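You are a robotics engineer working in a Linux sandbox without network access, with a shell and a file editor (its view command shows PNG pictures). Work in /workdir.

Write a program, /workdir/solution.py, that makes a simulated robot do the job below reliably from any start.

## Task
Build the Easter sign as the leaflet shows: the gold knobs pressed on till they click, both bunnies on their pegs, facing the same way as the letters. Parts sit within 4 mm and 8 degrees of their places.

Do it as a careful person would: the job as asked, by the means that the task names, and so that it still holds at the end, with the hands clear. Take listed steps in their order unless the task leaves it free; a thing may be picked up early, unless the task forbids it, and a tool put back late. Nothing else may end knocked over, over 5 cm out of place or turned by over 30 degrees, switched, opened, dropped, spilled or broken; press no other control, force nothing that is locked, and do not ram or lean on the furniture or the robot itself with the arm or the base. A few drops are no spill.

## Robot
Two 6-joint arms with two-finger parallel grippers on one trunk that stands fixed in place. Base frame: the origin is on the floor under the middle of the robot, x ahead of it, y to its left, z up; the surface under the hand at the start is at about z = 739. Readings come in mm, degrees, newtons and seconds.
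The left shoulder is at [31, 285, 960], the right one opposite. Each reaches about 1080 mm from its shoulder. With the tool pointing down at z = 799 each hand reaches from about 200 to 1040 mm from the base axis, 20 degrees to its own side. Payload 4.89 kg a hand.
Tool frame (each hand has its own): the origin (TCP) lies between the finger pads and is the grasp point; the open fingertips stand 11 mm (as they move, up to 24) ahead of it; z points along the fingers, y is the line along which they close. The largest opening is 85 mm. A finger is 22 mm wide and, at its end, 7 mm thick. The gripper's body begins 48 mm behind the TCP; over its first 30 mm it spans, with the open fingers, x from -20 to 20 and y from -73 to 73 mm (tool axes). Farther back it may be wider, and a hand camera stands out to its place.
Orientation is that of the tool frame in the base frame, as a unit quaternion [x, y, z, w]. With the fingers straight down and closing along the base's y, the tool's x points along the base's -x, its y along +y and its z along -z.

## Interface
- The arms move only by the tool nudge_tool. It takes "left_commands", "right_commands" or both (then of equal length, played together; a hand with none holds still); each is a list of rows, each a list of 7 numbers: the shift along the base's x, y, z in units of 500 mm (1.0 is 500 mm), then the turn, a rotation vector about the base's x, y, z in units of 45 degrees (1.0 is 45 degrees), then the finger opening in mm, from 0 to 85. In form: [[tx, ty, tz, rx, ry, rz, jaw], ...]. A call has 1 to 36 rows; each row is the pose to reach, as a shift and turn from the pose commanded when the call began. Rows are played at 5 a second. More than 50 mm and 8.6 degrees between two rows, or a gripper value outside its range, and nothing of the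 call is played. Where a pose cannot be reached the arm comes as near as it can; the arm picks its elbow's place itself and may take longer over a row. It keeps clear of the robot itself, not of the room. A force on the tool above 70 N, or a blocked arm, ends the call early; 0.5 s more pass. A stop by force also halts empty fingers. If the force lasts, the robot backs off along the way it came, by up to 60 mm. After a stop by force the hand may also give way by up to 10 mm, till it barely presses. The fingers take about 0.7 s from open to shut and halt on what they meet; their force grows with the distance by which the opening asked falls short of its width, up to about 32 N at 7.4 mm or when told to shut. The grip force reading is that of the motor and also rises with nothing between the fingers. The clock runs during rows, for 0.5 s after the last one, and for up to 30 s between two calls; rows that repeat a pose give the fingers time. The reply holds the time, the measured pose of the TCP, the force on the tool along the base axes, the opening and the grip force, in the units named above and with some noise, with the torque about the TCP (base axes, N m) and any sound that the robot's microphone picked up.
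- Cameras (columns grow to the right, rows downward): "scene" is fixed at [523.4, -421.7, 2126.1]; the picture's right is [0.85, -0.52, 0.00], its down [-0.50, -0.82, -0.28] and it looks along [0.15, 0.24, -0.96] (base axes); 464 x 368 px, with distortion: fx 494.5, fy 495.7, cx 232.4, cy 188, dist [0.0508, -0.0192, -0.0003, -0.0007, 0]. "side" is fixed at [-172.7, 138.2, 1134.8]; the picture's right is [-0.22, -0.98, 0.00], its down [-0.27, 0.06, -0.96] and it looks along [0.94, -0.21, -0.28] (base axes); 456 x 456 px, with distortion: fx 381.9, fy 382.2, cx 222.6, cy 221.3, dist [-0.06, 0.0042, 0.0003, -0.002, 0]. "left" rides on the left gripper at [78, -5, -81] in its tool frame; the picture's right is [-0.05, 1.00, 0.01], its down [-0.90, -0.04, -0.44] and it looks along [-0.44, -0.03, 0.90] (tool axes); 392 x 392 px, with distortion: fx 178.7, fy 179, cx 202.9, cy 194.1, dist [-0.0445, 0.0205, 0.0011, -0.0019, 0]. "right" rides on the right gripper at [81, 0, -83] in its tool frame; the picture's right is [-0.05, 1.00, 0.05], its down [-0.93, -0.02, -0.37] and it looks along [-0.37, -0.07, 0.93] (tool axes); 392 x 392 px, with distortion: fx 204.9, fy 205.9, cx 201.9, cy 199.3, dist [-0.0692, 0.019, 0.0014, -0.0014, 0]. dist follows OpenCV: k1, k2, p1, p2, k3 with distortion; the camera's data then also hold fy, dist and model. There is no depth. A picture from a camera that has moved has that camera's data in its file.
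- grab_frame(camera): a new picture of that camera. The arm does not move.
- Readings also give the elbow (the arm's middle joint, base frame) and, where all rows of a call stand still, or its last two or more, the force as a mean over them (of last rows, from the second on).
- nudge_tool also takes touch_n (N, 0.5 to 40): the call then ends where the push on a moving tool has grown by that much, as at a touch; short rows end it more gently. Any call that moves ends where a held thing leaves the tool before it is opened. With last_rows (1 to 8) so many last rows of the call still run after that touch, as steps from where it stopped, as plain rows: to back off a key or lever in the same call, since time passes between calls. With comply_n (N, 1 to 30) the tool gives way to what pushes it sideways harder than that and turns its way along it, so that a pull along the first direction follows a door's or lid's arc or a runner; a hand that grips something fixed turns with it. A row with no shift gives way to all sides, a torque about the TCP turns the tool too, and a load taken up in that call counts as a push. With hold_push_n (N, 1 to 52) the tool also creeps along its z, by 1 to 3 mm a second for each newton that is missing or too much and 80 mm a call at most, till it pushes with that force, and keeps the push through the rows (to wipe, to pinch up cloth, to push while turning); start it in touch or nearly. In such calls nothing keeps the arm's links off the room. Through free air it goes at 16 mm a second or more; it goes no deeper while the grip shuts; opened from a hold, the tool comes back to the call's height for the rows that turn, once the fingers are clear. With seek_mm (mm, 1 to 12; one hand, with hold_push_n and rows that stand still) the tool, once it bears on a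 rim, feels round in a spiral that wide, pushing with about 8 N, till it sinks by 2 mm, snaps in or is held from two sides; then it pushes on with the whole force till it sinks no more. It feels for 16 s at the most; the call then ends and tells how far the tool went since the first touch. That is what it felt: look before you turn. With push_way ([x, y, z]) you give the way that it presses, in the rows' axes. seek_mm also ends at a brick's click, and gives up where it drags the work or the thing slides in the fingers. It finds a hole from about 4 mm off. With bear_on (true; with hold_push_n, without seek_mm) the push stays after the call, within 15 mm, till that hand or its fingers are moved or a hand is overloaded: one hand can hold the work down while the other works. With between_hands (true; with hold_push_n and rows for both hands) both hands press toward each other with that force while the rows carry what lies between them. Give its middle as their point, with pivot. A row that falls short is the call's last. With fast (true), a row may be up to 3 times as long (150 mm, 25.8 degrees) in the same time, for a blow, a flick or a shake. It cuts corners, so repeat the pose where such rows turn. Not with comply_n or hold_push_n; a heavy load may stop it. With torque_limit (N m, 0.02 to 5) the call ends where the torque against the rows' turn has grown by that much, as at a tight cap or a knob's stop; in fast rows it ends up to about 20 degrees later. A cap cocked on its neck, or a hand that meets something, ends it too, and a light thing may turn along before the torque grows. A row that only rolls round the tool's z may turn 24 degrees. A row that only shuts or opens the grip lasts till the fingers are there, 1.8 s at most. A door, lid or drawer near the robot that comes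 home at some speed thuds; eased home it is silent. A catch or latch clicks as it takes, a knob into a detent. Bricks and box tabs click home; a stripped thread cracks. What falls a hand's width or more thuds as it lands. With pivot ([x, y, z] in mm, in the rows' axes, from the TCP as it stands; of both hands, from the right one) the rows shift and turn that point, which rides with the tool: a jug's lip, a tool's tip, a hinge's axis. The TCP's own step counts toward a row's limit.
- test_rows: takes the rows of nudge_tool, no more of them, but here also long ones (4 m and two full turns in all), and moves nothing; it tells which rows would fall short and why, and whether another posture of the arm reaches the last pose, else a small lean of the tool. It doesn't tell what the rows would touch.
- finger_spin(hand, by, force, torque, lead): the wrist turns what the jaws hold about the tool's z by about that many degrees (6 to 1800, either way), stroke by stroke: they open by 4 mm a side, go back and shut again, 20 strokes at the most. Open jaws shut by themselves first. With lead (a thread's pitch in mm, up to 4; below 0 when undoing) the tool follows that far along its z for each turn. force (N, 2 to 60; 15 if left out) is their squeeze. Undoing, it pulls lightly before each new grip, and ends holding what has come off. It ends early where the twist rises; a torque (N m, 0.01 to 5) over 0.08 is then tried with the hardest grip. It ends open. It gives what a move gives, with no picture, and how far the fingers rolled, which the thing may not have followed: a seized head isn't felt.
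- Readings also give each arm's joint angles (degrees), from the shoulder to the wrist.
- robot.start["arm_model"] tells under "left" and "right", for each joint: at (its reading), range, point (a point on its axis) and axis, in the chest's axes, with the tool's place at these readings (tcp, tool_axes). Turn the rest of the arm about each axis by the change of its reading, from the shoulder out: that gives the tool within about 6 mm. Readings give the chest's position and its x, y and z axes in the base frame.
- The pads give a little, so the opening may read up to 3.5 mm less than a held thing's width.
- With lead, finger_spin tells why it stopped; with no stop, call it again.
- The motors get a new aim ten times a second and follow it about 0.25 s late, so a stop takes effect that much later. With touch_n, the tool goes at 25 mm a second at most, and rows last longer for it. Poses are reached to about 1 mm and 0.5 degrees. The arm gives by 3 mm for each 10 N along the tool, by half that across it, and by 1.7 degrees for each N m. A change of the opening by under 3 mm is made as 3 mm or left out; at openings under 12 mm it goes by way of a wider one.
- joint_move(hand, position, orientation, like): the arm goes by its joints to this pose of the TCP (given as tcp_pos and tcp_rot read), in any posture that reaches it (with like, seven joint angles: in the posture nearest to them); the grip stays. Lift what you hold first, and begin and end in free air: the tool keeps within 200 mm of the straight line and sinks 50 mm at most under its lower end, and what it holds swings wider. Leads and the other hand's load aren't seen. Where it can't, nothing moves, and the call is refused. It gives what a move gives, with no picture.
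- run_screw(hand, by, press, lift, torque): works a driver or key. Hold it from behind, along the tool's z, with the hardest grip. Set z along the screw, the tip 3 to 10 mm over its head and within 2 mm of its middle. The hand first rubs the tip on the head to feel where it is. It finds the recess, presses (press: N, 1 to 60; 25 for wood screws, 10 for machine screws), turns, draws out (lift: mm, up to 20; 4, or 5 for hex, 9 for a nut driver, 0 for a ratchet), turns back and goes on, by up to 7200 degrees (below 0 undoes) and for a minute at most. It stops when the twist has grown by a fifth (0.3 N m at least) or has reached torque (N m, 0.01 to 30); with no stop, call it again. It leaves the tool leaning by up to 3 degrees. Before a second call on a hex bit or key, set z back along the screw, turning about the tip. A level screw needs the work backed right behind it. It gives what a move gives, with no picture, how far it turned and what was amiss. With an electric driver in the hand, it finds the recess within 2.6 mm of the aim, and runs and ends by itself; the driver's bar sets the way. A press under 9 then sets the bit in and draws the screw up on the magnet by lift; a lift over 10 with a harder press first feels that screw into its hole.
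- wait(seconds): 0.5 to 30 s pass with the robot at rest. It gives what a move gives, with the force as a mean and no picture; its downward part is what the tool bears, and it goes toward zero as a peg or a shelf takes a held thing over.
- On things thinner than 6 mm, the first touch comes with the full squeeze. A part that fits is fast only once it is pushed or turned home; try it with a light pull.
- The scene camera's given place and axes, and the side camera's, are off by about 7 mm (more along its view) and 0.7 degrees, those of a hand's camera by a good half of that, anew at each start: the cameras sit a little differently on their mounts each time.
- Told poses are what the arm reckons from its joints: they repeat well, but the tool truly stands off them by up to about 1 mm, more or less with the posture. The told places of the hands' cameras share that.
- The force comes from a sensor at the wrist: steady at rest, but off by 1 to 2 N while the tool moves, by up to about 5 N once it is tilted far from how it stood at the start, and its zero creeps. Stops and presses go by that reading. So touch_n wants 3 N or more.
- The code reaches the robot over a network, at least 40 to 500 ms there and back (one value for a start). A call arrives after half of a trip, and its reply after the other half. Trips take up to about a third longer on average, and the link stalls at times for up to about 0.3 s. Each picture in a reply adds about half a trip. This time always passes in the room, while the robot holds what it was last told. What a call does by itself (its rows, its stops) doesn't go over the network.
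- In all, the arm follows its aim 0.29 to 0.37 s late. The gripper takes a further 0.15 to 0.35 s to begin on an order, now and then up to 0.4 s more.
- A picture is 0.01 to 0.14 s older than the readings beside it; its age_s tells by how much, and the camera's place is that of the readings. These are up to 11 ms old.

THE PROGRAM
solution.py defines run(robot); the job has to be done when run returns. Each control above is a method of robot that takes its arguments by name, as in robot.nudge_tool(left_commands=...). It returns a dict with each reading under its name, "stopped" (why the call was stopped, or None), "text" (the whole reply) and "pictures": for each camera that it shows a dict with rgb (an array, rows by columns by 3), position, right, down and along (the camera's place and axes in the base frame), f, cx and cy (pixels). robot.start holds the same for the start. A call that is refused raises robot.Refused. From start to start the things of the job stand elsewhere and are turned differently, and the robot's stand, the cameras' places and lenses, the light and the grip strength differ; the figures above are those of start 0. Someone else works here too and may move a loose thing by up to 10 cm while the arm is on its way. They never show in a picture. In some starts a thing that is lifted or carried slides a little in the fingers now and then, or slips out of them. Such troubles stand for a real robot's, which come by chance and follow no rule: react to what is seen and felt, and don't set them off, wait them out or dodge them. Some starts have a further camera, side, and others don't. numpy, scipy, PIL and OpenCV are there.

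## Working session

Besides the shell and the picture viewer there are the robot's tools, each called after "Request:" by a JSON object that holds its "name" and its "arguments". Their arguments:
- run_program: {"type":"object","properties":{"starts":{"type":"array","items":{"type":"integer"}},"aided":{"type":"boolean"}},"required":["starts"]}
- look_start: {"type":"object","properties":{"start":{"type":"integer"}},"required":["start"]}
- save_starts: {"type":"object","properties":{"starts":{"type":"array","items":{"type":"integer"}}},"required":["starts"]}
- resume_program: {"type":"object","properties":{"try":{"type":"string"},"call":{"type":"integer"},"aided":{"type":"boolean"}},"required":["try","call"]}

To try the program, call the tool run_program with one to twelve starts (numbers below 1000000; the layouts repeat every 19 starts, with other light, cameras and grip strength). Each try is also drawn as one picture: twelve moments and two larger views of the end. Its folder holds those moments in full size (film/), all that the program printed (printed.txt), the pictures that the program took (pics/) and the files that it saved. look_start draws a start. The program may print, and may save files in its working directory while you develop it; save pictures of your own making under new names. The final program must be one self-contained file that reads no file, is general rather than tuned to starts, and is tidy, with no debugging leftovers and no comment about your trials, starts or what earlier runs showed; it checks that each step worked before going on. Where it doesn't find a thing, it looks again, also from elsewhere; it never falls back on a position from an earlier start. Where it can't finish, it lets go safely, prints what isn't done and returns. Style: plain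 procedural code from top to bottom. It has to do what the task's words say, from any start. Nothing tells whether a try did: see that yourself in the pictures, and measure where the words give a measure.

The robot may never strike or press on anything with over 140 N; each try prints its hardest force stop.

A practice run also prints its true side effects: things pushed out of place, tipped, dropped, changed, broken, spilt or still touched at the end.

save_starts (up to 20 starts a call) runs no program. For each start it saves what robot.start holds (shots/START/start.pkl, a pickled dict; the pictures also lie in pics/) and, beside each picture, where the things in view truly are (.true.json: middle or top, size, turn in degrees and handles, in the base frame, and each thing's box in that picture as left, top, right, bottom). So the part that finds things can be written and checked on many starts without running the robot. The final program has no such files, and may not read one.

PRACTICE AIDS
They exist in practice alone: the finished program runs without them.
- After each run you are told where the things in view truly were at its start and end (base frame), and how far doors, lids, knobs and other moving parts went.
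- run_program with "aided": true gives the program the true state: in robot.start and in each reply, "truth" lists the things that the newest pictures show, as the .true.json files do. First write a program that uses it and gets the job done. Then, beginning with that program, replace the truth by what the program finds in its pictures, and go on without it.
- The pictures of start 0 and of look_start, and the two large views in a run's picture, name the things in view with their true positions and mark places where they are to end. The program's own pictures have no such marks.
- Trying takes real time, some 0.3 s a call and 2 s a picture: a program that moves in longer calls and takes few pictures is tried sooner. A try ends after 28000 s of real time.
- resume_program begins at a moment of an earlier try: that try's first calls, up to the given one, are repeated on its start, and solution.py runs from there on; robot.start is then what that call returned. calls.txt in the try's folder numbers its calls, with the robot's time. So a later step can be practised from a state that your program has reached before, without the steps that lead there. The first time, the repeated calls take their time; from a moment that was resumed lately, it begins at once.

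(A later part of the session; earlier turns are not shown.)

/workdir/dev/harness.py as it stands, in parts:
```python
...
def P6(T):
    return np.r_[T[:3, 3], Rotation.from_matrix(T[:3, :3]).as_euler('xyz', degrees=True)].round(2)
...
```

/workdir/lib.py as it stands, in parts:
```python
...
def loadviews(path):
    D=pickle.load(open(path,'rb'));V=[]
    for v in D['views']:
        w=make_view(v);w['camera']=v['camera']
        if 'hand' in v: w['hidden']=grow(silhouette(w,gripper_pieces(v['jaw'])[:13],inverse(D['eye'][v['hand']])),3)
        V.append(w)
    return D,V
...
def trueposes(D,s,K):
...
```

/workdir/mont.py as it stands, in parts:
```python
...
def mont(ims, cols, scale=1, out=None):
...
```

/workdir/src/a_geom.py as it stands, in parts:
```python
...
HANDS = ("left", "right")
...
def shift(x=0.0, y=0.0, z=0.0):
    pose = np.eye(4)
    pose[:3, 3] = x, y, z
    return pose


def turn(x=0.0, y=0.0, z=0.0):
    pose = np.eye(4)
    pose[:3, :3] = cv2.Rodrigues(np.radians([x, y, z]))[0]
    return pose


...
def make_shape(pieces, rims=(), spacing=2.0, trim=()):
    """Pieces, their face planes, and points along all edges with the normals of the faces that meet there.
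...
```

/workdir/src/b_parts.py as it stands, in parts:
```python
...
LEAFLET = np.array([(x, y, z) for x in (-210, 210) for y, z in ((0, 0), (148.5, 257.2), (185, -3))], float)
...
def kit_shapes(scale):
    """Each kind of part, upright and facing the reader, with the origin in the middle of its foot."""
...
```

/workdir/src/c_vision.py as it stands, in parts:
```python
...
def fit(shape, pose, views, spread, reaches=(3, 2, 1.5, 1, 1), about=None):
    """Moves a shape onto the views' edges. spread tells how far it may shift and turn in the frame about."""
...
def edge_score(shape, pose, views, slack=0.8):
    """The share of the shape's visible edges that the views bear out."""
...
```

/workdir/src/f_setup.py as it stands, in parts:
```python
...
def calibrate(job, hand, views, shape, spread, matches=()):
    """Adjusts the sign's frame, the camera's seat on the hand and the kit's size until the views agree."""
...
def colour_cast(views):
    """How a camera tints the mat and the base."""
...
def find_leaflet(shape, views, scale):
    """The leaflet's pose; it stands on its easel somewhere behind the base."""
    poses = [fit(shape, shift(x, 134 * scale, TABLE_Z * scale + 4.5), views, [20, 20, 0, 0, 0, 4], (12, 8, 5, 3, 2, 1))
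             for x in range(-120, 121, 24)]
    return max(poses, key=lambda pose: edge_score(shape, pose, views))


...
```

```bash
cd /workdir; cat src/e_find.py src/f_setup.py
```

```text
# ---------------------------------------------------------------- finding parts

FAIR, SURE = 0.5, 0.7


def tones(rgb):
    return np.log(rgb + 12) @ np.array([[1, 0, 1 / 3], [-1, -1, 1 / 3], [0, 1, 1 / 3]], np.float32)


def likeness(view, colour):
    """From 0 to 1, how much more each pixel looks like a colour than like the picture as a whole."""
    if "tones" not in view:
        view["tones"] = tones(view["smooth"]) - view["cast"]
        bins = np.clip((view["tones"] - (-1, -2, 2.4)) * (30, 20, 6), 0, (63, 63, 19)).astype(int)
        counts = np.zeros((64, 64, 20))
        np.add.at(counts, tuple(bins[view["hidden"] == 0].T), 3600 / (view["hidden"] == 0).sum())
        view["common"] = ndimage.gaussian_filter(counts, 1)[tuple(np.moveaxis(bins, 2, 0))] + 0.03
    if view.get("colour") != colour:
        strength = np.hypot(*colour[:2])
        a, b = (colour[0] / strength, colour[1] / strength) if strength else (0, 1)
        spread = np.array([0.07 + 0.3 * strength, 0.05 + 0.05 * strength, 0.45]) + 0.06 * (colour[2] < 4)
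        off = (view["tones"] - colour) @ np.array([[a, -b, 0], [b, a, 0], [0, 0, 1]]) / spread
        odds = (1 + (off ** 2).sum(2) / 7) ** -5 / (14 * spread.prod() * view["common"])
        view["colour"], view["like"] = colour, np.clip((np.log(odds) + 2) / 5, 0, 1).astype(np.float32)
    return view["like"] * (1 - view["hidden"])


def glance(view, image, points):
    """An image's values at points of the room, and which of these points are in view."""
    local = carry(inverse(view["camera"]), points)
    pixels = project(view, local)
    pixels = pixels if pixels.ndim == 3 else pixels[None]
    shown = (read(view["hidden"], pixels, cv2.INTER_NEAREST, 1) == 0) & (local[..., 2] > 20)
    return read(image, pixels), shown


def screened(job, views, part):
    """The views, knowing what else may stand in front of a part."""
    screens = job.screens + [(other.shape, other.pose) for other in job.parts
                             if other is not part and other.pose is not None]
    for view in views:
        view["screens"] = screens
    return views


def showing(views, shape, pose, count=4, least=0.3):
    """The views that show a shape best, among those that show at least some share of its outline."""
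    sizes = []
    for view in views:
        local = inverse(view["camera"]) @ pose
        sight = inverse(local)[:3, 3] - shape["middle"]
        ahead = frame(Rotation.align_vectors([-UP], [sight])[0].as_matrix(), (0, 0, np.linalg.norm(sight)))
        bare = dict(view, screens=(), hidden=0 * view["hidden"], f=50, fy=50)
        share = (shape["length"][seen_edges(shape, local, view)].sum()
                 / (shape["length"][seen_edges(shape, ahead @ shift(*-shape["middle"]), bare)].sum() + 1))
        sizes.append(share / np.linalg.norm(sight) if share > least and np.linalg.norm(sight) < 450 else 0)
    return [views[k] for k in np.argsort(sizes)[::-1][:count] if sizes[k] > 0]


def paint_score(part, pose, views):
    """How well the part's colour fills its outline."""
    total, area = 0.0, 10.0
    painted = [piece for k, piece in enumerate(part.shape["pieces"]) if k not in part.shape["trim"]]
    for view in views:
        rows, columns = np.nonzero(silhouette(view, painted, inverse(view["camera"]) @ pose) > view["hidden"])
        if len(rows):
            total += np.quantile(likeness(view, part.colour)[rows, columns], 0.6) * len(rows)
            area += len(rows)
    return total / area


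def blobs(job, part, views, count):
    """The points over the table where several views show a patch of the part's colour."""
    x, y, z = np.arange(-620, 621, 5.0), np.arange(-300, 401, 5.0), np.arange(-26, 80, 12.0)
    grid = np.stack(np.meshgrid(x, y, z, indexing="ij"), -1)
    total, seen = 0.0, 1.0
    for view in views:
        known = view["hidden"].copy()
        for shape, pose in view["screens"][1:]:
            known |= grow(silhouette(view, shape["pieces"], inverse(view["camera"]) @ pose), 2)
        like = likeness(view, part.colour) * (1 - known)
        size = (7 if part.kind == "bunny" else 4) * view["f"] / view["camera"][2, 3]
        patch = cv2.GaussianBlur(like, (0, 0), size) - 0.8 * cv2.GaussianBlur(like, (0, 0), 4 * size)
        if "grid" not in view:
            view["grid"] = project(view, carry(inverse(view["camera"]), grid)).reshape(len(x), -1, 2).astype(np.float32)
        values = read(np.dstack([np.sqrt(np.maximum(patch, 0)), np.ones_like(patch)]) * (1 - known[..., None]), view["grid"])
        total, seen = total + values[..., 0], seen + values[..., 1]
    merit = (total / seen).reshape(grid.shape[:3]) - 0.001 * np.maximum(z - part.shape["middle"][2] + 26, 0)
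    for _ in range(count):
        point = grid[np.unravel_index(merit.argmax(), merit.shape)]
        if merit.max() > 0.15:
            yield point
        merit[np.linalg.norm((grid - point) * (1, 1, 0.4), axis=3) < 22] = 0


def resting_turns(shape):
    """The ways in which a shape can lie on a level top, upright first."""
    volumes = [ConvexHull(piece).volume for piece in shape["pieces"]]
    weight = np.average([piece.mean(0) for piece in shape["pieces"]], axis=0, weights=volumes)
    faces = ConvexHull(shape["corners"] - weight).equations
    downs = [-UP]
    for face in faces[np.argsort(-faces[:, 3])]:
        steady = face[3] > -40 and (faces[:, :3] @ (-face[3] * face[:3]) + faces[:, 3]).max() < 0.1
        if steady and (np.array(downs) @ face[:3]).max() < 0.96:
            downs.append(face[:3])
    return [frame(Rotation.align_vectors([-UP], [down])[0].as_matrix(), (0, 0, 0)) for down in downs]


def edge_directions(image):
    """The doubled direction of an image's edges as two components, and their energy."""
    dx, dy = (np.atleast_3d(cv2.Sobel(image, cv2.CV_32F, k, 1 - k, scale=0.125)) for k in (1, 0))
    return np.dstack([(dx * dx - dy * dy).sum(2), 2 * (dx * dy).sum(2)]), (dx * dx + dy * dy).sum(2)


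def try_turns(part, views, point, turns):
    """Slides the part's outline over plans of the views, near a point. Gives the best few poses."""
    shape = part.shape
    grain = max(1.3, shape["radius"] / 50)
    play, half = int(0.85 * shape["radius"] / grain), int(1.3 * shape["radius"] / grain) + 3
    line = np.arange(-play - half, play + half + 1) * grain
    plan = np.dstack([*np.meshgrid(line, line), np.zeros((len(line),) * 2)]) + point
    places = np.vstack([plan[half:-half, half:-half] + UP * z for z in np.arange(-24, 25, 4)])
    sights = []
    for view in views:
        image, shown = glance(view, view["image"], plan)
        directions, energy = edge_directions(image)
        directions /= (energy + 0.7 * cv2.GaussianBlur(energy, (0, 0), 2.5) + 8)[..., None]
        features = np.dstack([glance(view, likeness(view, part.colour), plan)[0] - 0.3, directions])
        lens = view["camera"][:3, 3] - point

        def flatten(points, lens=lens):
            return (lens[:2] + (points - lens)[..., :2] * lens[2] / np.maximum(lens[2] - points[..., 2:], 10)) / grain
        sights.append((features * grow(shown.astype(np.uint8), -1)[..., None], flatten,
                       (flatten(places - point) + play).astype(np.float32)))
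    found = []
    for rotation in turns:
        pose = rotation @ shift(*-shape["middle"])
        merit = 0.0
        for features, flatten, lookup in sights:
            mask = np.zeros((2 * half + 1,) * 2, np.uint8)
            for pieces, ink in ((shape["pieces"], 1), (shape["rims"], 0)):
                for piece in pieces:
                    corners = ((flatten(carry(pose, piece)) + half) * 8).astype(np.int32)
                    cv2.fillConvexPoly(mask, cv2.convexHull(corners), ink, shift=3)
            inside, around = mask.astype(np.float32), (grow(mask, 3) - mask).astype(np.float32)
            directions, energy = edge_directions(cv2.GaussianBlur(inside, (0, 0), 0.7))
            template = np.dstack([0.6 * (inside / (inside.sum() + 1) - around / (around.sum() + 1)), directions / (energy.sum() + 1)])
            merit = merit + cv2.remap(cv2.matchTemplate(features, template, cv2.TM_CCORR), lookup, None, cv2.INTER_LINEAR)
        merit[places[..., 2] + carry(pose, shape["corners"])[:, 2].min() < TABLE_Z - 4] = -9
        found.append((merit.max(), shift(*places.reshape(-1, 3)[merit.argmax()]) @ pose))
    best = []
    for _, pose in sorted(found, key=lambda item: -item[0]):
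        if len(best) < 4 and all(apart(pose, other)[1] > 25 for other in best):
            best.append(pose)
    return best


def plainness(part):
    """A bunny's outline runs partly over its own body, where it hardly shows."""
    return 0.72 if part.kind == "bunny" else 1.0


def refit(part, pose, views):
    return fit(part.shape, pose, views, [2, 2, 2] + ([0, 0, 0] if part.kind == "knob" else [1.5, 1.5, 3]))


def rate(part, pose, views):
    return edge_score(part.shape, pose, views) * min(1.0, 0.3 + 1.6 * paint_score(part, pose, views))


def room_for(job, part, pose):
    """Whether the part could be there without sitting inside something else."""
    points = carry(pose, part.shape["points"][::5] * 0.7 + part.shape["middle"] * 0.3)
    sunk = points[:, 2] < TABLE_Z * job.scale
    for shape, place in screened(job, [{}], part)[0]["screens"]:
        sunk |= depth_inside(shape, carry(inverse(place), points)).max(1) > 0
    return sunk.mean() < 0.25


def search(job, part, views, tumbled=False):
    """Looks for a part anywhere in the views, at rest on a level top or tumbled any way. Gives a score and a pose."""
    views = screened(job, views, part)
    yaws = np.arange(0, 360 / SYMMETRY.get(part.kind, 1), min(15.0, 450 / part.shape["radius"]))
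    turns = [turn(z=yaw) @ rest for rest in resting_turns(part.shape) for yaw in yaws]
    if part.kind == "knob":
        turns = turns[:1]
    elif tumbled:
        turns = [frame(axes, (0, 0, 0)) for axes in Rotation.random(1500, random_state=1).as_matrix()]
    spread = [4, 4, 4] + ([0, 0, 0] if part.kind == "knob" else [10, 10, 10] if tumbled else [2, 2, 8])
    spots = [(point, showing(views, part.shape, shift(*point - part.shape["middle"])))
             for point in blobs(job, part, views, 3 if tumbled else 7)]
    best = (0.0, None)
    for some, (point, near) in itertools.product((turns[:len(yaws)], turns[len(yaws):]), spots):
        for pose in try_turns(part, near[:3], point, some) if len(near) > 1 else ():
            pose = fit(part.shape, fit(part.shape, pose, near, spread, (3, 2, 1.5)), near, spread, (1.5, 1, 1))
            score = rate(part, pose, showing(views, part.shape, pose, 5)) * room_for(job, part, pose)
            best = max(best, (score, pose), key=lambda item: item[0])
        if best[0] > SURE * plainness(part):
            break
    return best


def review(job, views, tumbled=False):
    """Checks the loose parts against new views and looks in them for the missing ones."""
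    for part in job.parts:
        if part.pose is not None and not part.placed:
            near = showing(screened(job, views, part), part.shape, part.pose, least=0.55)
            if len(near) > 1:
                pose = refit(part, part.pose, near)
                part.hint = carry(part.pose, part.shape["middle"])
                part.pose = pose if rate(part, pose, near) > FAIR * plainness(part) else None
                part.views = near
    for part in job.parts:
        if part.pose is None and part.hand is None:
            score, pose = search(job, part, views)
            if tumbled and score < SURE * plainness(part):
                score, pose = max((score, pose), search(job, part, views, True), key=lambda item: item[0])
            if score > FAIR * plainness(part):
                part.pose, part.views = pose, showing(views, part.shape, pose)
            if score > 0.6 * FAIR * plainness(part):
                part.hint = carry(pose, part.shape["middle"])


# ---------------------------------------------------------------- getting to know the bench

def find_sign(job):
    """Sets the sign's frame roughly, from the fixed cameras, else from the hands'."""
    guess = shift(720, 0, 772) @ turn(z=-90)
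    for again in (False, True):
        for name in [name for name in ("scene", "left", "right", "side") if name in job.robot.start["pictures"]]:
            reply = job.robot.grab_frame(camera=name) if again else job.robot.start
            view = make_view(reply["pictures"][name])
            score, pose, _ = spot_base(view, guess, 640, 4, np.arange(-85, 86, 2.5), [job.scale])
            if score > 0.018:
                job.stand = {hand: inverse(pose) for hand in HANDS}
                job.mount = dict(job.stand)
                return
        for hand in HANDS:
            park(job, hand)
    raise RuntimeError("the base is not in sight")


def furnish(job, leaflet):
    """Lists what stands fixed: table, bench, the wall at the table's right end and the leaflet's corners."""
    pieces = [TABLE, MAT, BASE_PLATE, box(645, 900, -1500, 900, -800, 1500)] + HOLDERS
    pieces += [box(-5, 5, -5, 5, 0, 12) + peg for peg in PEGS]
    job.fixtures = [obstacle(piece * job.scale) for piece in pieces] + [obstacle(leaflet)]


def calibrate(job, hand, views, shape, spread, matches=()):
    """Adjusts the sign's frame, the camera's seat on the hand and the kit's size until the views agree."""
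    def shape_in(view):
        return lambda x: inverse(view["camera"] @ twist(x[6:])) @ twist(x) @ np.diag([x[12] / 100] * 3 + [1])

    values = prior = np.r_[np.zeros(12), 100 * job.scale]
    for reach in (100, 20, 3):
        values = adjust([(edges, shape_in(view)) for edges, view in zip(matches, views)], values, prior, spread, reach)
    for reach in (2, 1.5, 1, 1):
        terms = [(match_edges(shape, shape_in(view)(values), view, reach), shape_in(view)) for view in views]
        values = adjust(terms, values, prior, spread, reach)
    job.stand[hand] = inverse(twist(values)) @ job.stand[hand]
    job.eye[hand] = job.eye[hand] @ twist(values[6:])
    job.scale = values[12] / 100
    return [aim_view(job, view) for view in views]


def study_base(job, hand):
    """Looks at the base from several sides and calibrates on it."""
    side = -1 if hand == "left" else 1
    base = make_shape([BASE_PLATE], BASE_RIMS, spacing=3.5)
    views, matches = [], []
    for x, yaw, tilt, back in ((20, 0, 0, 190), (30, -75, 0, 150), (100, -20, -18, 140), (0, 10, 22, 160),
                               (30, 75, 0, 150)):
        for ease in (0, 1, 2, 3):
            pose = (shift(side * (x + 40 * ease), -25 - 20 * ease) @ pointing(yaw, tilt + 4 * ease)
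                    @ shift(-25, 0, -back))
            if leeway(job, hand, [pose], gripper_skin(85), job.fixtures, 20) >= 20:
                travel(job, hand, pose)
                view = photograph(job, hand)
                score, spot, scale = spot_base(view, inverse(job.stand[hand]), 300, 2, np.arange(-4, 4.1),
                                               np.arange(0.86, 1.1, 0.015))
                if score > 0.018:
                    view["hidden"] = grow(view["hidden"], 10)
                    spot = fit(base, job.stand[hand] @ spot @ np.diag([scale] * 3 + [1]), [view], [9, 9, 9, 1, 1, 2])
                    views.append(view)
                    matches.append(match_edges(base, inverse(view["camera"]) @ spot, view, 1))
                break
    if len(views) < 3:
        raise RuntimeError("the %s camera doesn't show the base well enough" % hand)
    return calibrate(job, hand, views, base, [40, 40, 40, 0.05, 0.05, 5, 4, 4, 7, 0.4, 0.4, 0.4, 5], matches)


def touch_base(job, hand):
    """Feels the base's top with the fingertips, which settles how far the camera sits behind them."""
    spot = shift(-60 if hand == "left" else 60, 6, tip_reach(14) + 0.3) @ pointing()
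    travel(job, hand, moved(spot, 60 * UP))
    drive(job, hand, [moved(spot, 16 * UP)], jaw=14, stride=15)
    if not drive(job, hand, [moved(spot, -8 * UP)], stride=3, rest=0, touch_n=5):
        error = tool(job, hand)[2, 3] - spot[2, 3]
        if abs(error) < 6:
            job.stand[hand] = shift(z=-error) @ job.stand[hand]
            job.eye[hand] = shift(z=-error) @ job.eye[hand]
    drive(job, hand, [moved(spot, 60 * UP)], stride=15)
    drive(job, hand, [], jaw=85, rest=0)


def colour_cast(views):
    """How a camera tints the mat and the base."""
    found = []
    for ys, z in (((-200, -180, -160), MAT_Z), ((-45, 0, 10), 0)):
        points = np.array([(x, y, z) for x in range(-150, 151, 10) for y in ys], float)
        rgb = np.vstack([values[shown] for values, shown in (glance(view, view["smooth"], points) for view in views)])
        found.append(np.median(tones(rgb), axis=0))
    return (np.mean(found, axis=0) - (-0.02, -0.14, 4.89)).astype(np.float32)


def find_leaflet(shape, views, scale):
    """The leaflet's pose; it stands on its easel somewhere behind the base."""
    poses = [fit(shape, shift(x, 134 * scale, TABLE_Z * scale + 4.5), views, [20, 20, 0, 0, 0, 4], (12, 8, 5, 3, 2, 1))
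             for x in range(-120, 121, 24)]
    return max(poses, key=lambda pose: edge_score(shape, pose, views))


def read_leaflet(job, views):
    """The letters and the bunnies from left to right, as the leaflet's plan from above shows them."""
    def darkest_and_bluest(x0, x1, y0, y1):
        points = [(x, y, 0) for x in np.arange(x0, x1, 1.5) for y in np.arange(y0, y1, 1.5)]
        points = carry(job.screens[1][1] @ turn(x=60), points)
        seen = [tones(rgb[0]) - view["cast"] for view in views
                for rgb, shown in [glance(view, view["smooth"], points)] if shown.all()]
        if not seen:
            raise RuntimeError("the leaflet's plan is not in sight")
        return np.median([(patch[:, 2].min(), (patch[:, 1] - patch[:, 0]).max()) for patch in seen], axis=0)

    first, fifth = darkest_and_bluest(48, 59, 27, 40)[1], darkest_and_bluest(125, 136, 27, 40)[1]
    left, right = darkest_and_bluest(14, 30, 28, 48)[0], darkest_and_bluest(173, 189, 28, 48)[0]
    vowels = ["pink E", "purple E"][::1 if first < fifth else -1]
    return ([vowels[0], "yellow A", "green S", "blue T", vowels[1], "orange R"],
            ["black bunny", "beige bunny"][::1 if left < right else -1])


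def get_acquainted(job):
    """Finds the sign, calibrates both hands and surveys the table. Gives the views."""
    find_sign(job)
    furnish(job, LEAFLET * (1.5, 1, 1) + (0, 100, -30))
    park(job, "right")
    bench, views, scales = kit_shapes(1.0)["bench"], [], []
    for hand in HANDS:
        seen = study_base(job, hand)
        touch_base(job, hand)
        seen += survey(job, hand)
        slips = [np.r_[difference(job.told_eye[hand], view["told_eye"])] for view in seen]
        job.told_eye[hand] = moved(job.told_eye[hand], *np.mean(slips, axis=0).reshape(2, 3))
        seen = [aim_view(job, view) for view in seen]
        job.cast[hand] = colour_cast(seen)
        views += calibrate(job, hand, seen, bench, [3, 3, 0, 0.1, 0.1, 0.5, 3, 3, 3, 0.3, 0.3, 0.3, 1])
        scales.append(job.scale)
    job.scale = float(np.mean(scales))
    shapes, leaflet = kit_shapes(job.scale), make_shape([LEAFLET], spacing=8)
    job.screens = [(shapes["bench"], np.eye(4)), (leaflet, find_leaflet(leaflet, views, job.scale))]
    furnish(job, carry(job.screens[1][1], np.vstack([LEAFLET, LEAFLET * (1, 1, 0) - 10 * UP])))
    job.parts = [SimpleNamespace(name=name, kind=kind, colour=colour, shape=shapes[kind], pose=None, hint=None,
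                                 views=[], hand=None, held=None, width=0.0, placed=False) for name, kind, colour in KIT]
    return [aim_view(job, view) for view in views]


def new_job(robot):
    job = SimpleNamespace(robot=robot, reply=robot.start, scale=0.96, parts=[], fixtures=[], screens=[], busy=None,
                          jaw=dict.fromkeys(HANDS, 85.0), mount=dict.fromkeys(HANDS, np.eye(4)),
                          cast=dict.fromkeys(HANDS, 0.0))
    job.aim = {hand: told_tool(job, hand) for hand in HANDS}
    job.told_eye = {hand: inverse(job.aim[hand]) @ make_view(robot.start["pictures"][hand])["told"] for hand in HANDS}
    job.eye = dict(job.told_eye)
    return job
```

```bash
cd /workdir; cat lib.py dev/harness.py t8.py mont.py tr.py; ls runs | head -80; cat solution.py | tail -60
```

```text
import glob,pickle,time,sys
for _f in sorted(glob.glob('/workdir/src/*.py'))+['/workdir/dev/harness.py']:
    exec(compile(open(_f).read(),_f,'exec'))
from mont import mont
def loadviews(path):
    D=pickle.load(open(path,'rb'));V=[]
    for v in D['views']:
        w=make_view(v);w['camera']=v['camera']
        if 'hand' in v: w['hidden']=grow(silhouette(w,gripper_pieces(v['jaw'])[:13],inverse(D['eye'][v['hand']])),3)
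        V.append(w)
    return D,V
def crop(v,P,r,size=300,draw=()):
    c=carry(inverse(v['camera']),P);u=project(v,c);h=r*v['f']/np.linalg.norm(c)*np.linalg.norm(c)/c[2];z=size/2/h
    M=np.array([[z,0,size/2-z*u[0]],[0,z,size/2-z*u[1]]]);im=cv2.warpAffine(np.ascontiguousarray(np.asarray(v['rgb'],np.uint8)[...,::-1]),M,(size,size),flags=cv2.INTER_CUBIC)
    for sh,T in draw:
        C=inverse(v['camera'])@T
        for q in project(v,carry(C,sh['points'][seen_edges(sh,C,v)])):
            cv2.circle(im,tuple(int(round(a)) for a in (q-u)*z+size/2),1 if size>330 else 0,(0,255,0) if size>330 else (255,0,0),-1)
    return im
KIND=dict(pink='E',yellow='A',green='S',blue='T',purple='E',orange='R',black='bunny',beige='bunny',post='post',rail='rail',picket='picket')
def trueposes(D,s,K):
    from tr import truth
    out=[]
    for t in (truth(s).values() if isinstance(s,int) else s):
        n=[k for k in KIND if k in t['name']][0];h='left' if t['centre'][1]>inverse(D['mount']['left'])[1,3] else 'right'
        T=D['mount'][h]@shift(*t['centre'])@turn(z=t['yaw']-90*(KIND[n]=='bunny'))@shift(*-K[KIND[n]]['middle'])
        out.append((n,T,t['tilt']))
    return out


# ---- dev harness
import pickle, time, traceback
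np.set_printoptions(precision=2, suppress=True, linewidth=220)
LOG, VIEWS = [], []
class Tap:
    def __init__(s, robot):
        s.r = robot; s.start = robot.start; s.Refused = robot.Refused; s.truth = robot.start.get('truth')
        LOG.append(('start', {}, robot.start))
    def __getattr__(s, name):
        def call(**kw):
            r = getattr(s.r, name)(**kw)
            LOG.append((name, kw, r))
            s.truth = r.get('truth') or s.truth
            extra = [l for l in r['text'].split('\n') if not l.startswith(('left_', 'right_', 'chest', 'time_s', 'taken', 'left joints', 'right joints', 'stops so far', 'hardest'))]
            if extra: print('   #%d' % (len(LOG) - 1), ' | '.join(extra).replace("; the commanded pose now lies on the row's line, as far along as the tool got",'').replace('the force on the tool changed by as much as was asked','touch')[:260])
            return r
        return call
def P6(T):
    return np.r_[T[:3, 3], Rotation.from_matrix(T[:3, :3]).as_euler('xyz', degrees=True)].round(2)
def slim(view):
    return {k: v for k, v in view.items() if k in ('rgb','position','right','down','along','f','fy','cx','cy','dist','hand','jaw','tool','camera','tag','truth','told_eye')}
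from lib import *
cv2.setNumThreads(1)
for s in map(int,sys.argv[1:]):
    D,V=loadviews(f'runs/009_start{s}/views.pkl');t0=time.time()
    job=SimpleNamespace(scale=D['scale'],stand=D['mount'],mount=dict(D['mount']),eye=D['eye'],told_eye=D['told_eye'],cast={},screens=[],parts=[]);b=kit_shapes(1.)['bench'];S=[]
    for h in HANDS:
        W=[v for v in V if v['hand']==h];job.cast[h]=colour_cast(W);calibrate(job,h,W,b,[3,3,0,.1,.1,.5,3,3,3,.3,.3,.3,1]);S.append(job.scale)
    sc=job.scale=np.mean(S);K=kit_shapes(sc);TP=trueposes(D,s,K);lf=make_shape([LEAFLET],spacing=8)
    job.screens=[(K['bench'],np.eye(4)),(lf,find_leaflet(lf,V,sc))];V=[aim_view(job,v) for v in V]
    r=read_leaflet(job,V);out=[str(np.round(S,3).tolist())+str(P6(job.screens[1][1]))+r[0][0]+r[1][0]+' %.0fs'%(time.time()-t0)]
    job.parts=[SimpleNamespace(name=n,kind=k,colour=c,shape=K[k],pose=None) for n,k,c in KIT]
    for p in job.parts:
        t=time.time();score,T=search(job,p,V);txt=''
        if T is not None:
            m=carry(T,p.shape['middle']);c=[(np.linalg.norm(carry(Q,p.shape['middle'])-m),Q,tl) for n,Q,tl in TP if n in p.name]
            if c:
                d,Q,tl=min(c,key=lambda x:x[0]);n=SYMMETRY.get(p.kind,1);a=min(apart(T@turn(z=360*k/n),Q)[1] for k in range(n))
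                if d>4 or (tl<8 and a>6) or tl>=8 or score<.6*plainness(p): txt+='p%.2f d%.0f '%(paint_score(p,T,showing(V,p.shape,T)),d)+('a%.0f'%a if tl<8 else 't%.0f/%d'%(lean(T),tl))+(' BAD' if d>6 or (tl<8 and a>9) else '')
            if score>FAIR*plainness(p): p.pose=T
        out.append('%s %.2f %s%s'%(p.name[:4],score,txt,' %.0fs'%(time.time()-t) if time.time()-t>4 else ''))
    print(s,'|'.join(out),'%.0fs'%(time.time()-t0))
import sys, cv2, numpy as np
def mont(ims, cols, scale=1, out=None):
    ims=[cv2.imread(i) if isinstance(i,str) else i for i in ims]
    ims=[cv2.resize(i,None,fx=scale,fy=scale,interpolation=cv2.INTER_CUBIC) for i in ims]
    h=max(i.shape[0] for i in ims); w=max(i.shape[1] for i in ims)
    rows=(len(ims)+cols-1)//cols
    M=np.zeros((rows*h,cols*w,3),np.uint8)
    for k,i in enumerate(ims):
        M[k//cols*h:k//cols*h+i.shape[0],k%cols*w:k%cols*w+i.shape[1]]=i
    if out: cv2.imwrite(out,M)
    return M
if __name__=='__main__':
    mont(sys.argv[4:],int(sys.argv[2]),float(sys.argv[3]),sys.argv[1])
import json,glob,pickle,sys
def truth(s):
    th={}
    for f in glob.glob(f'shots/{s}/pics/*.true.json'):
        j=json.load(open(f))
        for t in j['things']:
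            th[(t['name'],tuple(t.get('centre',t.get('top',[]))))]=t
    return th
if __name__=='__main__':
  for s in sys.argv[1:]:
    th=truth(s)
    print(s,'; '.join(f"{k[0].replace('fence ','').replace(' letter','')} {int(k[1][0])},{int(k[1][1])},{int(t['foot_top_z'][0])} y{int(t['yaw'])}"+(f" t{t['tilt']}" if t['tilt'] else '') for k,t in sorted(th.items()) if 'picket' not in k[0]), [t['size'] for k,t in th.items() if 'rail' in k[0]])
003_start8
004_start4
005_start12
006_start12
007_start12
008_start12
009_start0
009_start1
009_start15
009_start18
009_start2
009_start4
009_start5
009_start7
009_start8
009_start9
    for reach in (1.5, 1, 1):
        terms = [(match_edges(base, base_in(view)(values), view, reach), base_in(view)) for view in views]
        values = adjust(terms, values, prior, spread, reach)
    job.mount[hand] = inverse(twist(values)) @ job.mount[hand]
    job.eye[hand] = job.eye[hand] @ twist(values[6:])
    job.scale = values[12] / 100
    return [aim_view(job, view) for view in views]


# ---- dev harness
import pickle, time, traceback
np.set_printoptions(precision=2, suppress=True, linewidth=220)
LOG, VIEWS = [], []
class Tap:
    def __init__(s, robot):
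        s.r = robot; s.start = robot.start; s.Refused = robot.Refused; s.truth = robot.start.get('truth')
        LOG.append(('start', {}, robot.start))
    def __getattr__(s, name):
        def call(**kw):
            r = getattr(s.r, name)(**kw)
            LOG.append((name, kw, r))
            s.truth = r.get('truth') or s.truth
            extra = [l for l in r['text'].split('\n') if not l.startswith(('left_', 'right_', 'chest', 'time_s', 'taken', 'left joints', 'right joints', 'stops so far', 'hardest'))]
            if extra: print('   #%d' % (len(LOG) - 1), ' | '.join(extra).replace("; the commanded pose now lies on the row's line, as far along as the tool got",'').replace('the force on the tool changed by as much as was asked','touch')[:260])
            return r
        return call
def P6(T):
    return np.r_[T[:3, 3], Rotation.from_matrix(T[:3, :3]).as_euler('xyz', degrees=True)].round(2)
def slim(view):
    return {k: v for k, v in view.items() if k in ('rgb','position','right','down','along','f','fy','cx','cy','dist','hand','jaw','tool','camera','tag','truth','told_eye')}
def newjob(robot):
    job = SimpleNamespace(robot=robot, reply=robot.start, scale=0.96, parts=[], fixtures=[], busy=None,
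                          jaw=dict.fromkeys(HANDS, 85.0), mount=dict.fromkeys(HANDS, np.eye(4)))
    job.told_eye = {h: inverse(told_tool(job, h)) @ make_view(robot.start["pictures"][h])["told"] for h in HANDS}
    job.eye = dict(job.told_eye)
    job.aim = {h: told_tool(job, h) for h in HANDS}
    find_sign(job)
    job.fixtures=[obstacle(box(600,900,-1500,900,-800,1500)),obstacle(box(-900,900,-260,900,-100,-31)),obstacle(np.vstack([box(-260,230,100,340,-40,-31),box(-260,230,250,280,220,230)]))]
    park(job,'right')
    for h in HANDS:
        for v in calibrate(job,h): v['tag']='cal';v['truth']=robot.truth;VIEWS.append(slim(v))
        print(h,P6(inverse(job.mount[h])),P6(inverse(job.told_eye[h])@job.eye[h]),job.scale)
    return job
def snap(job,h,tag):
    v=photograph(job,h);v['tag']=tag;v['truth']=job.robot.truth;s=slim(v);s['tools']={k:tool(job,k) for k in HANDS};s['jaws']={k:opening(job,k) for k in HANDS};VIEWS.append(s);return v
def dump(job):
    pickle.dump(dict(views=VIEWS,mount=job.mount,eye=job.eye,told_eye=job.told_eye,scale=job.scale),open('views.pkl','wb'))
def truepart(job,t):
    h='left' if t['centre'][1]>inverse(job.mount['left'])[1,3] else 'right'
    T=job.mount[h]@shift(*t['centre'])@turn(z=t['yaw']);a,b,c=np.array(t['size'])/2
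    if t['tilt']>45: a,b,c=35,35,(t['foot_top_z'][1]-t['foot_top_z'][0])/2
    return SimpleNamespace(name=t['name'],pose=T,bulk=[box(-a,a,-b,b,-c,c)],hand=None,size=np.array(t['size']),h=h)
def run(robot):
    robot=Tap(robot);job=newjob(robot)
    try:
        for h in HANDS[::-1]:
            for v in survey(job,h): v['tag']='survey';VIEWS.append(slim(v))
    except Exception: print(traceback.format_exc())
    VIEWS[0]['truths']=[r['truth'] for _,_,r in LOG if r.get('truth')]
    dump(job)
```

View /workdir/start0/pics/000_scene.png

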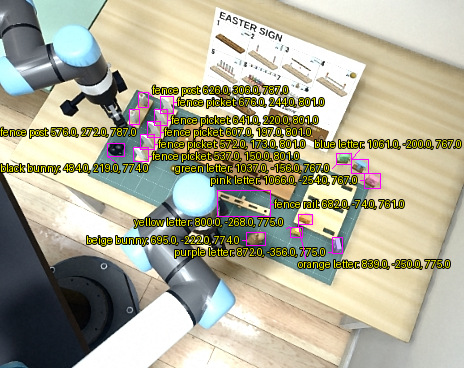

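View /workdir/start0/pics/000_side.png

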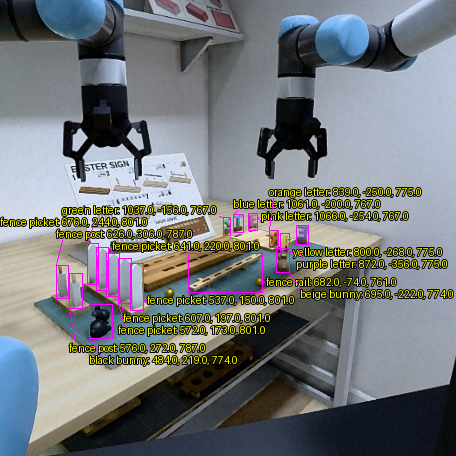

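```bash
cd /workdir; cat dev/ex2.py | head -40; ls dev runs/009_start0; python3 -c "
from lib import *
D,V=loadviews('runs/009_start1/views.pkl')
print(len(V),[ (v['hand'],v['tag']) for v in V])
mont([np.ascontiguousarray(np.asarray(v['rgb'])[...,::-1]) for v in V if v['tag']=='survey'][8:],4,0.8,'v/a.png')
"
```

```text
def newjob(robot):
    job = SimpleNamespace(robot=robot, reply=robot.start, scale=0.96, parts=[], fixtures=[], busy=None,
                          jaw=dict.fromkeys(HANDS, 85.0), mount=dict.fromkeys(HANDS, np.eye(4)))
    job.told_eye = {h: inverse(told_tool(job, h)) @ make_view(robot.start["pictures"][h])["told"] for h in HANDS}
    job.eye = dict(job.told_eye)
    job.aim = {h: told_tool(job, h) for h in HANDS}
    find_sign(job)
    job.fixtures=[obstacle(box(600,900,-1500,900,-800,1500)),obstacle(box(-900,900,-260,900,-100,-31)),obstacle(np.vstack([box(-260,230,100,340,-40,-31),box(-260,230,250,280,220,230)]))]
    park(job,'right')
    for h in HANDS:
        for v in calibrate(job,h): v['tag']='cal';v['truth']=robot.truth;VIEWS.append(slim(v))
        print(h,P6(inverse(job.mount[h])),P6(inverse(job.told_eye[h])@job.eye[h]),job.scale)
    return job
def snap(job,h,tag):
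    v=photograph(job,h);v['tag']=tag;v['truth']=job.robot.truth;s=slim(v);s['tools']={k:tool(job,k) for k in HANDS};s['jaws']={k:opening(job,k) for k in HANDS};VIEWS.append(s);return v
def dump(job):
    pickle.dump(dict(views=VIEWS,mount=job.mount,eye=job.eye,told_eye=job.told_eye,scale=job.scale),open('views.pkl','wb'))
def truepart(job,t):
    h='left' if t['centre'][1]>inverse(job.mount['left'])[1,3] else 'right'
    T=job.mount[h]@shift(*t['centre'])@turn(z=t['yaw']);a,b,c=np.array(t['size'])/2
    if t['tilt']>45: a,b,c=35,35,(t['foot_top_z'][1]-t['foot_top_z'][0])/2
    return SimpleNamespace(name=t['name'],pose=T,bulk=[box(-a,a,-b,b,-c,c)],hand=None,size=np.array(t['size']),h=h)
dev:
ex2.py
ex3.py
ex4.py
ex5.py
harness.py

runs/009_start0:
calls.txt
film
film.png
pics
printed.txt
solution.py
views.pkl
26 [('left', 'cal'), ('left', 'cal'), ('left', 'cal'), ('left', 'cal'), ('left', 'cal'), ('right', 'cal'), ('right', 'cal'), ('right', 'cal'), ('right', 'cal'), ('right', 'cal'), ('right', 'survey'), ('right', 'survey'), ('right', 'survey'), ('right', 'survey'), ('right', 'survey'), ('right', 'survey'), ('right', 'survey'), ('right', 'survey'), ('left', 'survey'), ('left', 'survey'), ('left', 'survey'), ('left', 'survey'), ('left', 'survey'), ('left', 'survey'), ('left', 'survey'), ('left', 'survey')]
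```

View /workdir/v/a.png

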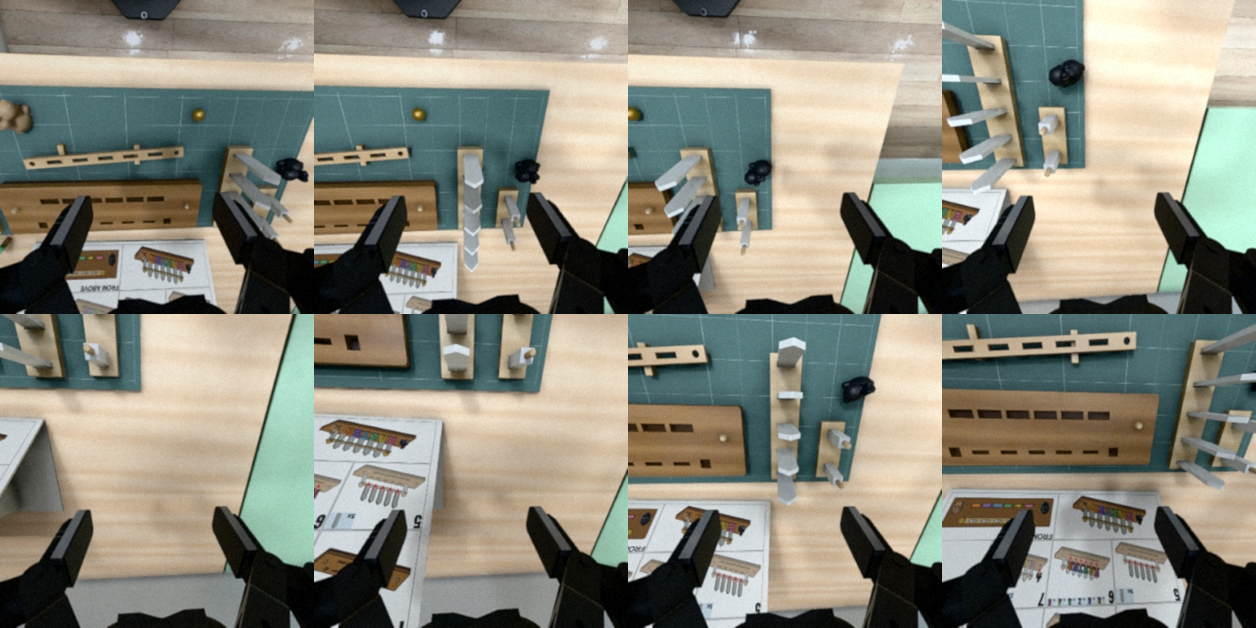

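```bash
cd /workdir; export OMP_NUM_THREADS=1 OPENBLAS_NUM_THREADS=1; cat > t9.py <<'E'
from lib import *
cv2.setNumThreads(1)
import os
def getjob(s):
    D,V=loadviews(f'runs/009_start{s}/views.pkl')
    job=SimpleNamespace(scale=D['scale'],stand=D['mount'],mount=dict(D['mount']),eye=D['eye'],told_eye=D['told_eye'],cast={},screens=[],parts=[]);b=kit_shapes(1.)['bench'];S=[]
    for h in HANDS:
        W=[v for v in V if v['hand']==h];job.cast[h]=colour_cast(W);calibrate(job,h,W,b,[3,3,0,.1,.1,.5,3,3,3,.3,.3,.3,1]);S.append(job.scale)
    job.scale=np.mean(S)
    return job,D,V
if __name__=='__main__':
  for s in map(int,sys.argv[1:]):
    job,D,V=getjob(s);sc=job.scale;K=kit_shapes(sc);TP=trueposes(D,s,K)
    print(s,round(sc,3),[(n[:2],(T[:3,3]/sc).round(1).tolist()) for n,T,t in TP if n in('picket','post')], [(n[:2],(T[2,3]/sc).round(1)) for n,T,t in TP if n not in('picket','post') and t<3])
    lf=make_shape([LEAFLET],spacing=8);t=time.time()
    P=find_leaflet(lf,V,sc);print('  ',P6(P),round(edge_score(lf,P,V),3),round(time.time()-t))
    R=[fit(lf,shift(P[0,3],y*sc,P[2,3])@turn(z=a),V,[10,10,0,0,0,3],(5,3,2,1)) for y in (125,135,145) for a in (-6,-3,0,3,6)]
    R=sorted([(round(edge_score(lf,Q,V),2),*P6(Q)[[0,1,5]].round(0)) for Q in R])[::-1];print('  ',np.array(R)[[0,1,2,4,8]].tolist(),round(time.time()-t))
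E
python3 t9.py 1 5 0 > o1.txt & python3 t9.py 15 8 9 > o2.txt; wait; cat o1.txt o2.txt
```

```text
1 0.973 [('po', [-354.5, 50.2, -25.2]), ('po', [-354.5, -14.9, -25.3]), ('pi', [-268.9, 57.6, -25.3]), ('pi', [-268.9, 12.4, -25.4]), ('pi', [-268.9, -32.8, -25.4]), ('pi', [-268.9, -77.9, -25.4]), ('pi', [-269.9, -122.9, -25.5])] [('ra', np.float64(-14.3)), ('pi', np.float64(-25.3)), ('ye', np.float64(-25.6)), ('gr', np.float64(-34.0)), ('bl', np.float64(-25.5)), ('pu', np.float64(-25.4)), ('bl', np.float64(-24.5)), ('be', np.float64(-25.0))]
   [-25.48 138.81 -28.57   0.     0.     1.15] 0.405 2
   [[0.73, -26.0, 129.0, -2.0], [0.73, -26.0, 129.0, -2.0], [0.73, -26.0, 129.0, -2.0], [0.7, -26.0, 129.0, -2.0], [0.44, -28.0, 137.0, -5.0]] 3
5 0.996 [('po', [-355.6, 50.1, -25.5]), ('po', [-355.5, -15.3, -25.5]), ('pi', [-270.5, 57.5, -26.0]), ('pi', [-270.7, 12.2, -26.0]), ('pi', [-269.9, -33.1, -26.0]), ('pi', [-270.1, -77.4, -26.0]), ('pi', [-260.4, -136.1, -26.0])] [('pi', np.float64(-25.9)), ('bl', np.float64(-33.9)), ('pu', np.float64(-25.8)), ('or', np.float64(-25.8)), ('bl', np.float64(-25.4)), ('be', np.float64(-25.5))]
   [-13.51 135.36 -29.35   0.     0.    -0.29] 0.382 2
   [[0.74, -16.0, 126.0, -4.0], [0.74, -16.0, 126.0, -4.0], [0.74, -16.0, 126.0, -4.0], [0.45, -13.0, 130.0, -2.0], [0.35, -11.0, 141.0, -2.0]] 3
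0 0.933 [('po', [-356.3, 50.2, -25.2]), ('po', [-356.1, -14.6, -25.2]), ('pi', [-271.2, 57.4, -25.8]), ('pi', [-270.9, 11.9, -25.8]), ('pi', [-270.9, -32.1, -25.7]), ('pi', [-270.6, -77.6, -25.7]), ('pi', [-271.2, -122.5, -25.7])] [('ra', np.float64(-14.6)), ('pi', np.float64(-34.8)), ('ye', np.float64(-26.1)), ('gr', np.float64(-35.0)), ('bl', np.float64(-34.8)), ('pu', np.float64(-25.9)), ('or', np.float64(-26.1)), ('bl', np.float64(-24.8)), ('be', np.float64(-25.7))]
   [ 19.98 134.94 -27.22   0.     0.     0.05] 0.77 2
   [[0.77, 20.0, 135.0, 0.0], [0.77, 20.0, 135.0, 0.0], [0.77, 20.0, 135.0, 0.0], [0.77, 20.0, 135.0, 0.0], [0.49, 20.0, 133.0, -1.0]] 3
15 0.931 [('po', [-355.8, 49.5, -25.0]), ('po', [-356.2, -15.3, -24.9]), ('pi', [-270.8, 56.7, -25.6]), ('pi', [-271.1, 12.5, -25.6]), ('pi', [-270.5, -33.0, -25.5]), ('pi', [-271.0, -78.3, -25.5]), ('pi', [-270.4, -123.7, -25.4])] [('ra', np.float64(-13.3)), ('ye', np.float64(-33.7)), ('gr', np.float64(-25.2)), ('bl', np.float64(-25.0)), ('or', np.float64(-24.8)), ('bl', np.float64(-26.0)), ('be', np.float64(-25.6))]
   [-64.52 137.01 -27.14   0.     0.    -2.5 ] 0.451 2
   [[0.83, -69.0, 129.0, -6.0], [0.83, -69.0, 129.0, -6.0], [0.83, -69.0, 129.0, -6.0], [0.83, -69.0, 129.0, -6.0], [0.45, -64.0, 137.0, -2.0]] 3
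8 0.951 [('po', [-355.8, 50.3, -24.5]), ('po', [-355.3, -15.4, -24.7]), ('pi', [-270.9, 57.7, -24.4]), ('pi', [-271.0, 12.1, -24.5]), ('pi', [-271.2, -32.5, -24.6]), ('pi', [-270.3, -78.0, -24.8]), ('pi', [-270.5, -122.7, -24.9])] [('ra', np.float64(-14.0)), ('ye', np.float64(-26.0)), ('gr', np.float64(-26.2)), ('bl', np.float64(-33.5)), ('pu', np.float64(-33.5)), ('or', np.float64(-26.0)), ('bl', np.float64(-31.3)), ('be', np.float64(-25.2))]
   [-44.58 127.56 -27.84   0.     0.     6.27] 0.75 2
   [[0.75, -44.0, 128.0, 6.0], [0.75, -44.0, 128.0, 6.0], [0.75, -44.0, 128.0, 6.0], [0.49, -42.0, 136.0, 7.0], [0.37, -47.0, 138.0, 2.0]] 3
9 0.939 [('po', [-355.8, 50.0, -24.5]), ('po', [-355.6, -15.0, -24.4]), ('pi', [-270.0, 63.7, -25.1]), ('pi', [-270.5, 13.0, -25.1]), ('pi', [-270.1, -32.5, -25.1]), ('pi', [-270.7, -77.9, -25.1]), ('pi', [-270.0, -122.4, -25.1])] [('ra', np.float64(-13.2)), ('pi', np.float64(-25.0)), ('ye', np.float64(-25.0)), ('gr', np.float64(-25.1)), ('bl', np.float64(-25.0)), ('pu', np.float64(-25.0)), ('bl', np.float64(-25.7)), ('be', np.float64(-25.2))]
   [ 72.81 126.78 -27.43   0.     0.    -0.15] 0.813 2
   [[0.81, 73.0, 127.0, -0.0], [0.81, 73.0, 127.0, -0.0], [0.81, 73.0, 127.0, -0.0], [0.81, 73.0, 127.0, -0.0], [0.48, 71.0, 130.0, -2.0]] 3
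```

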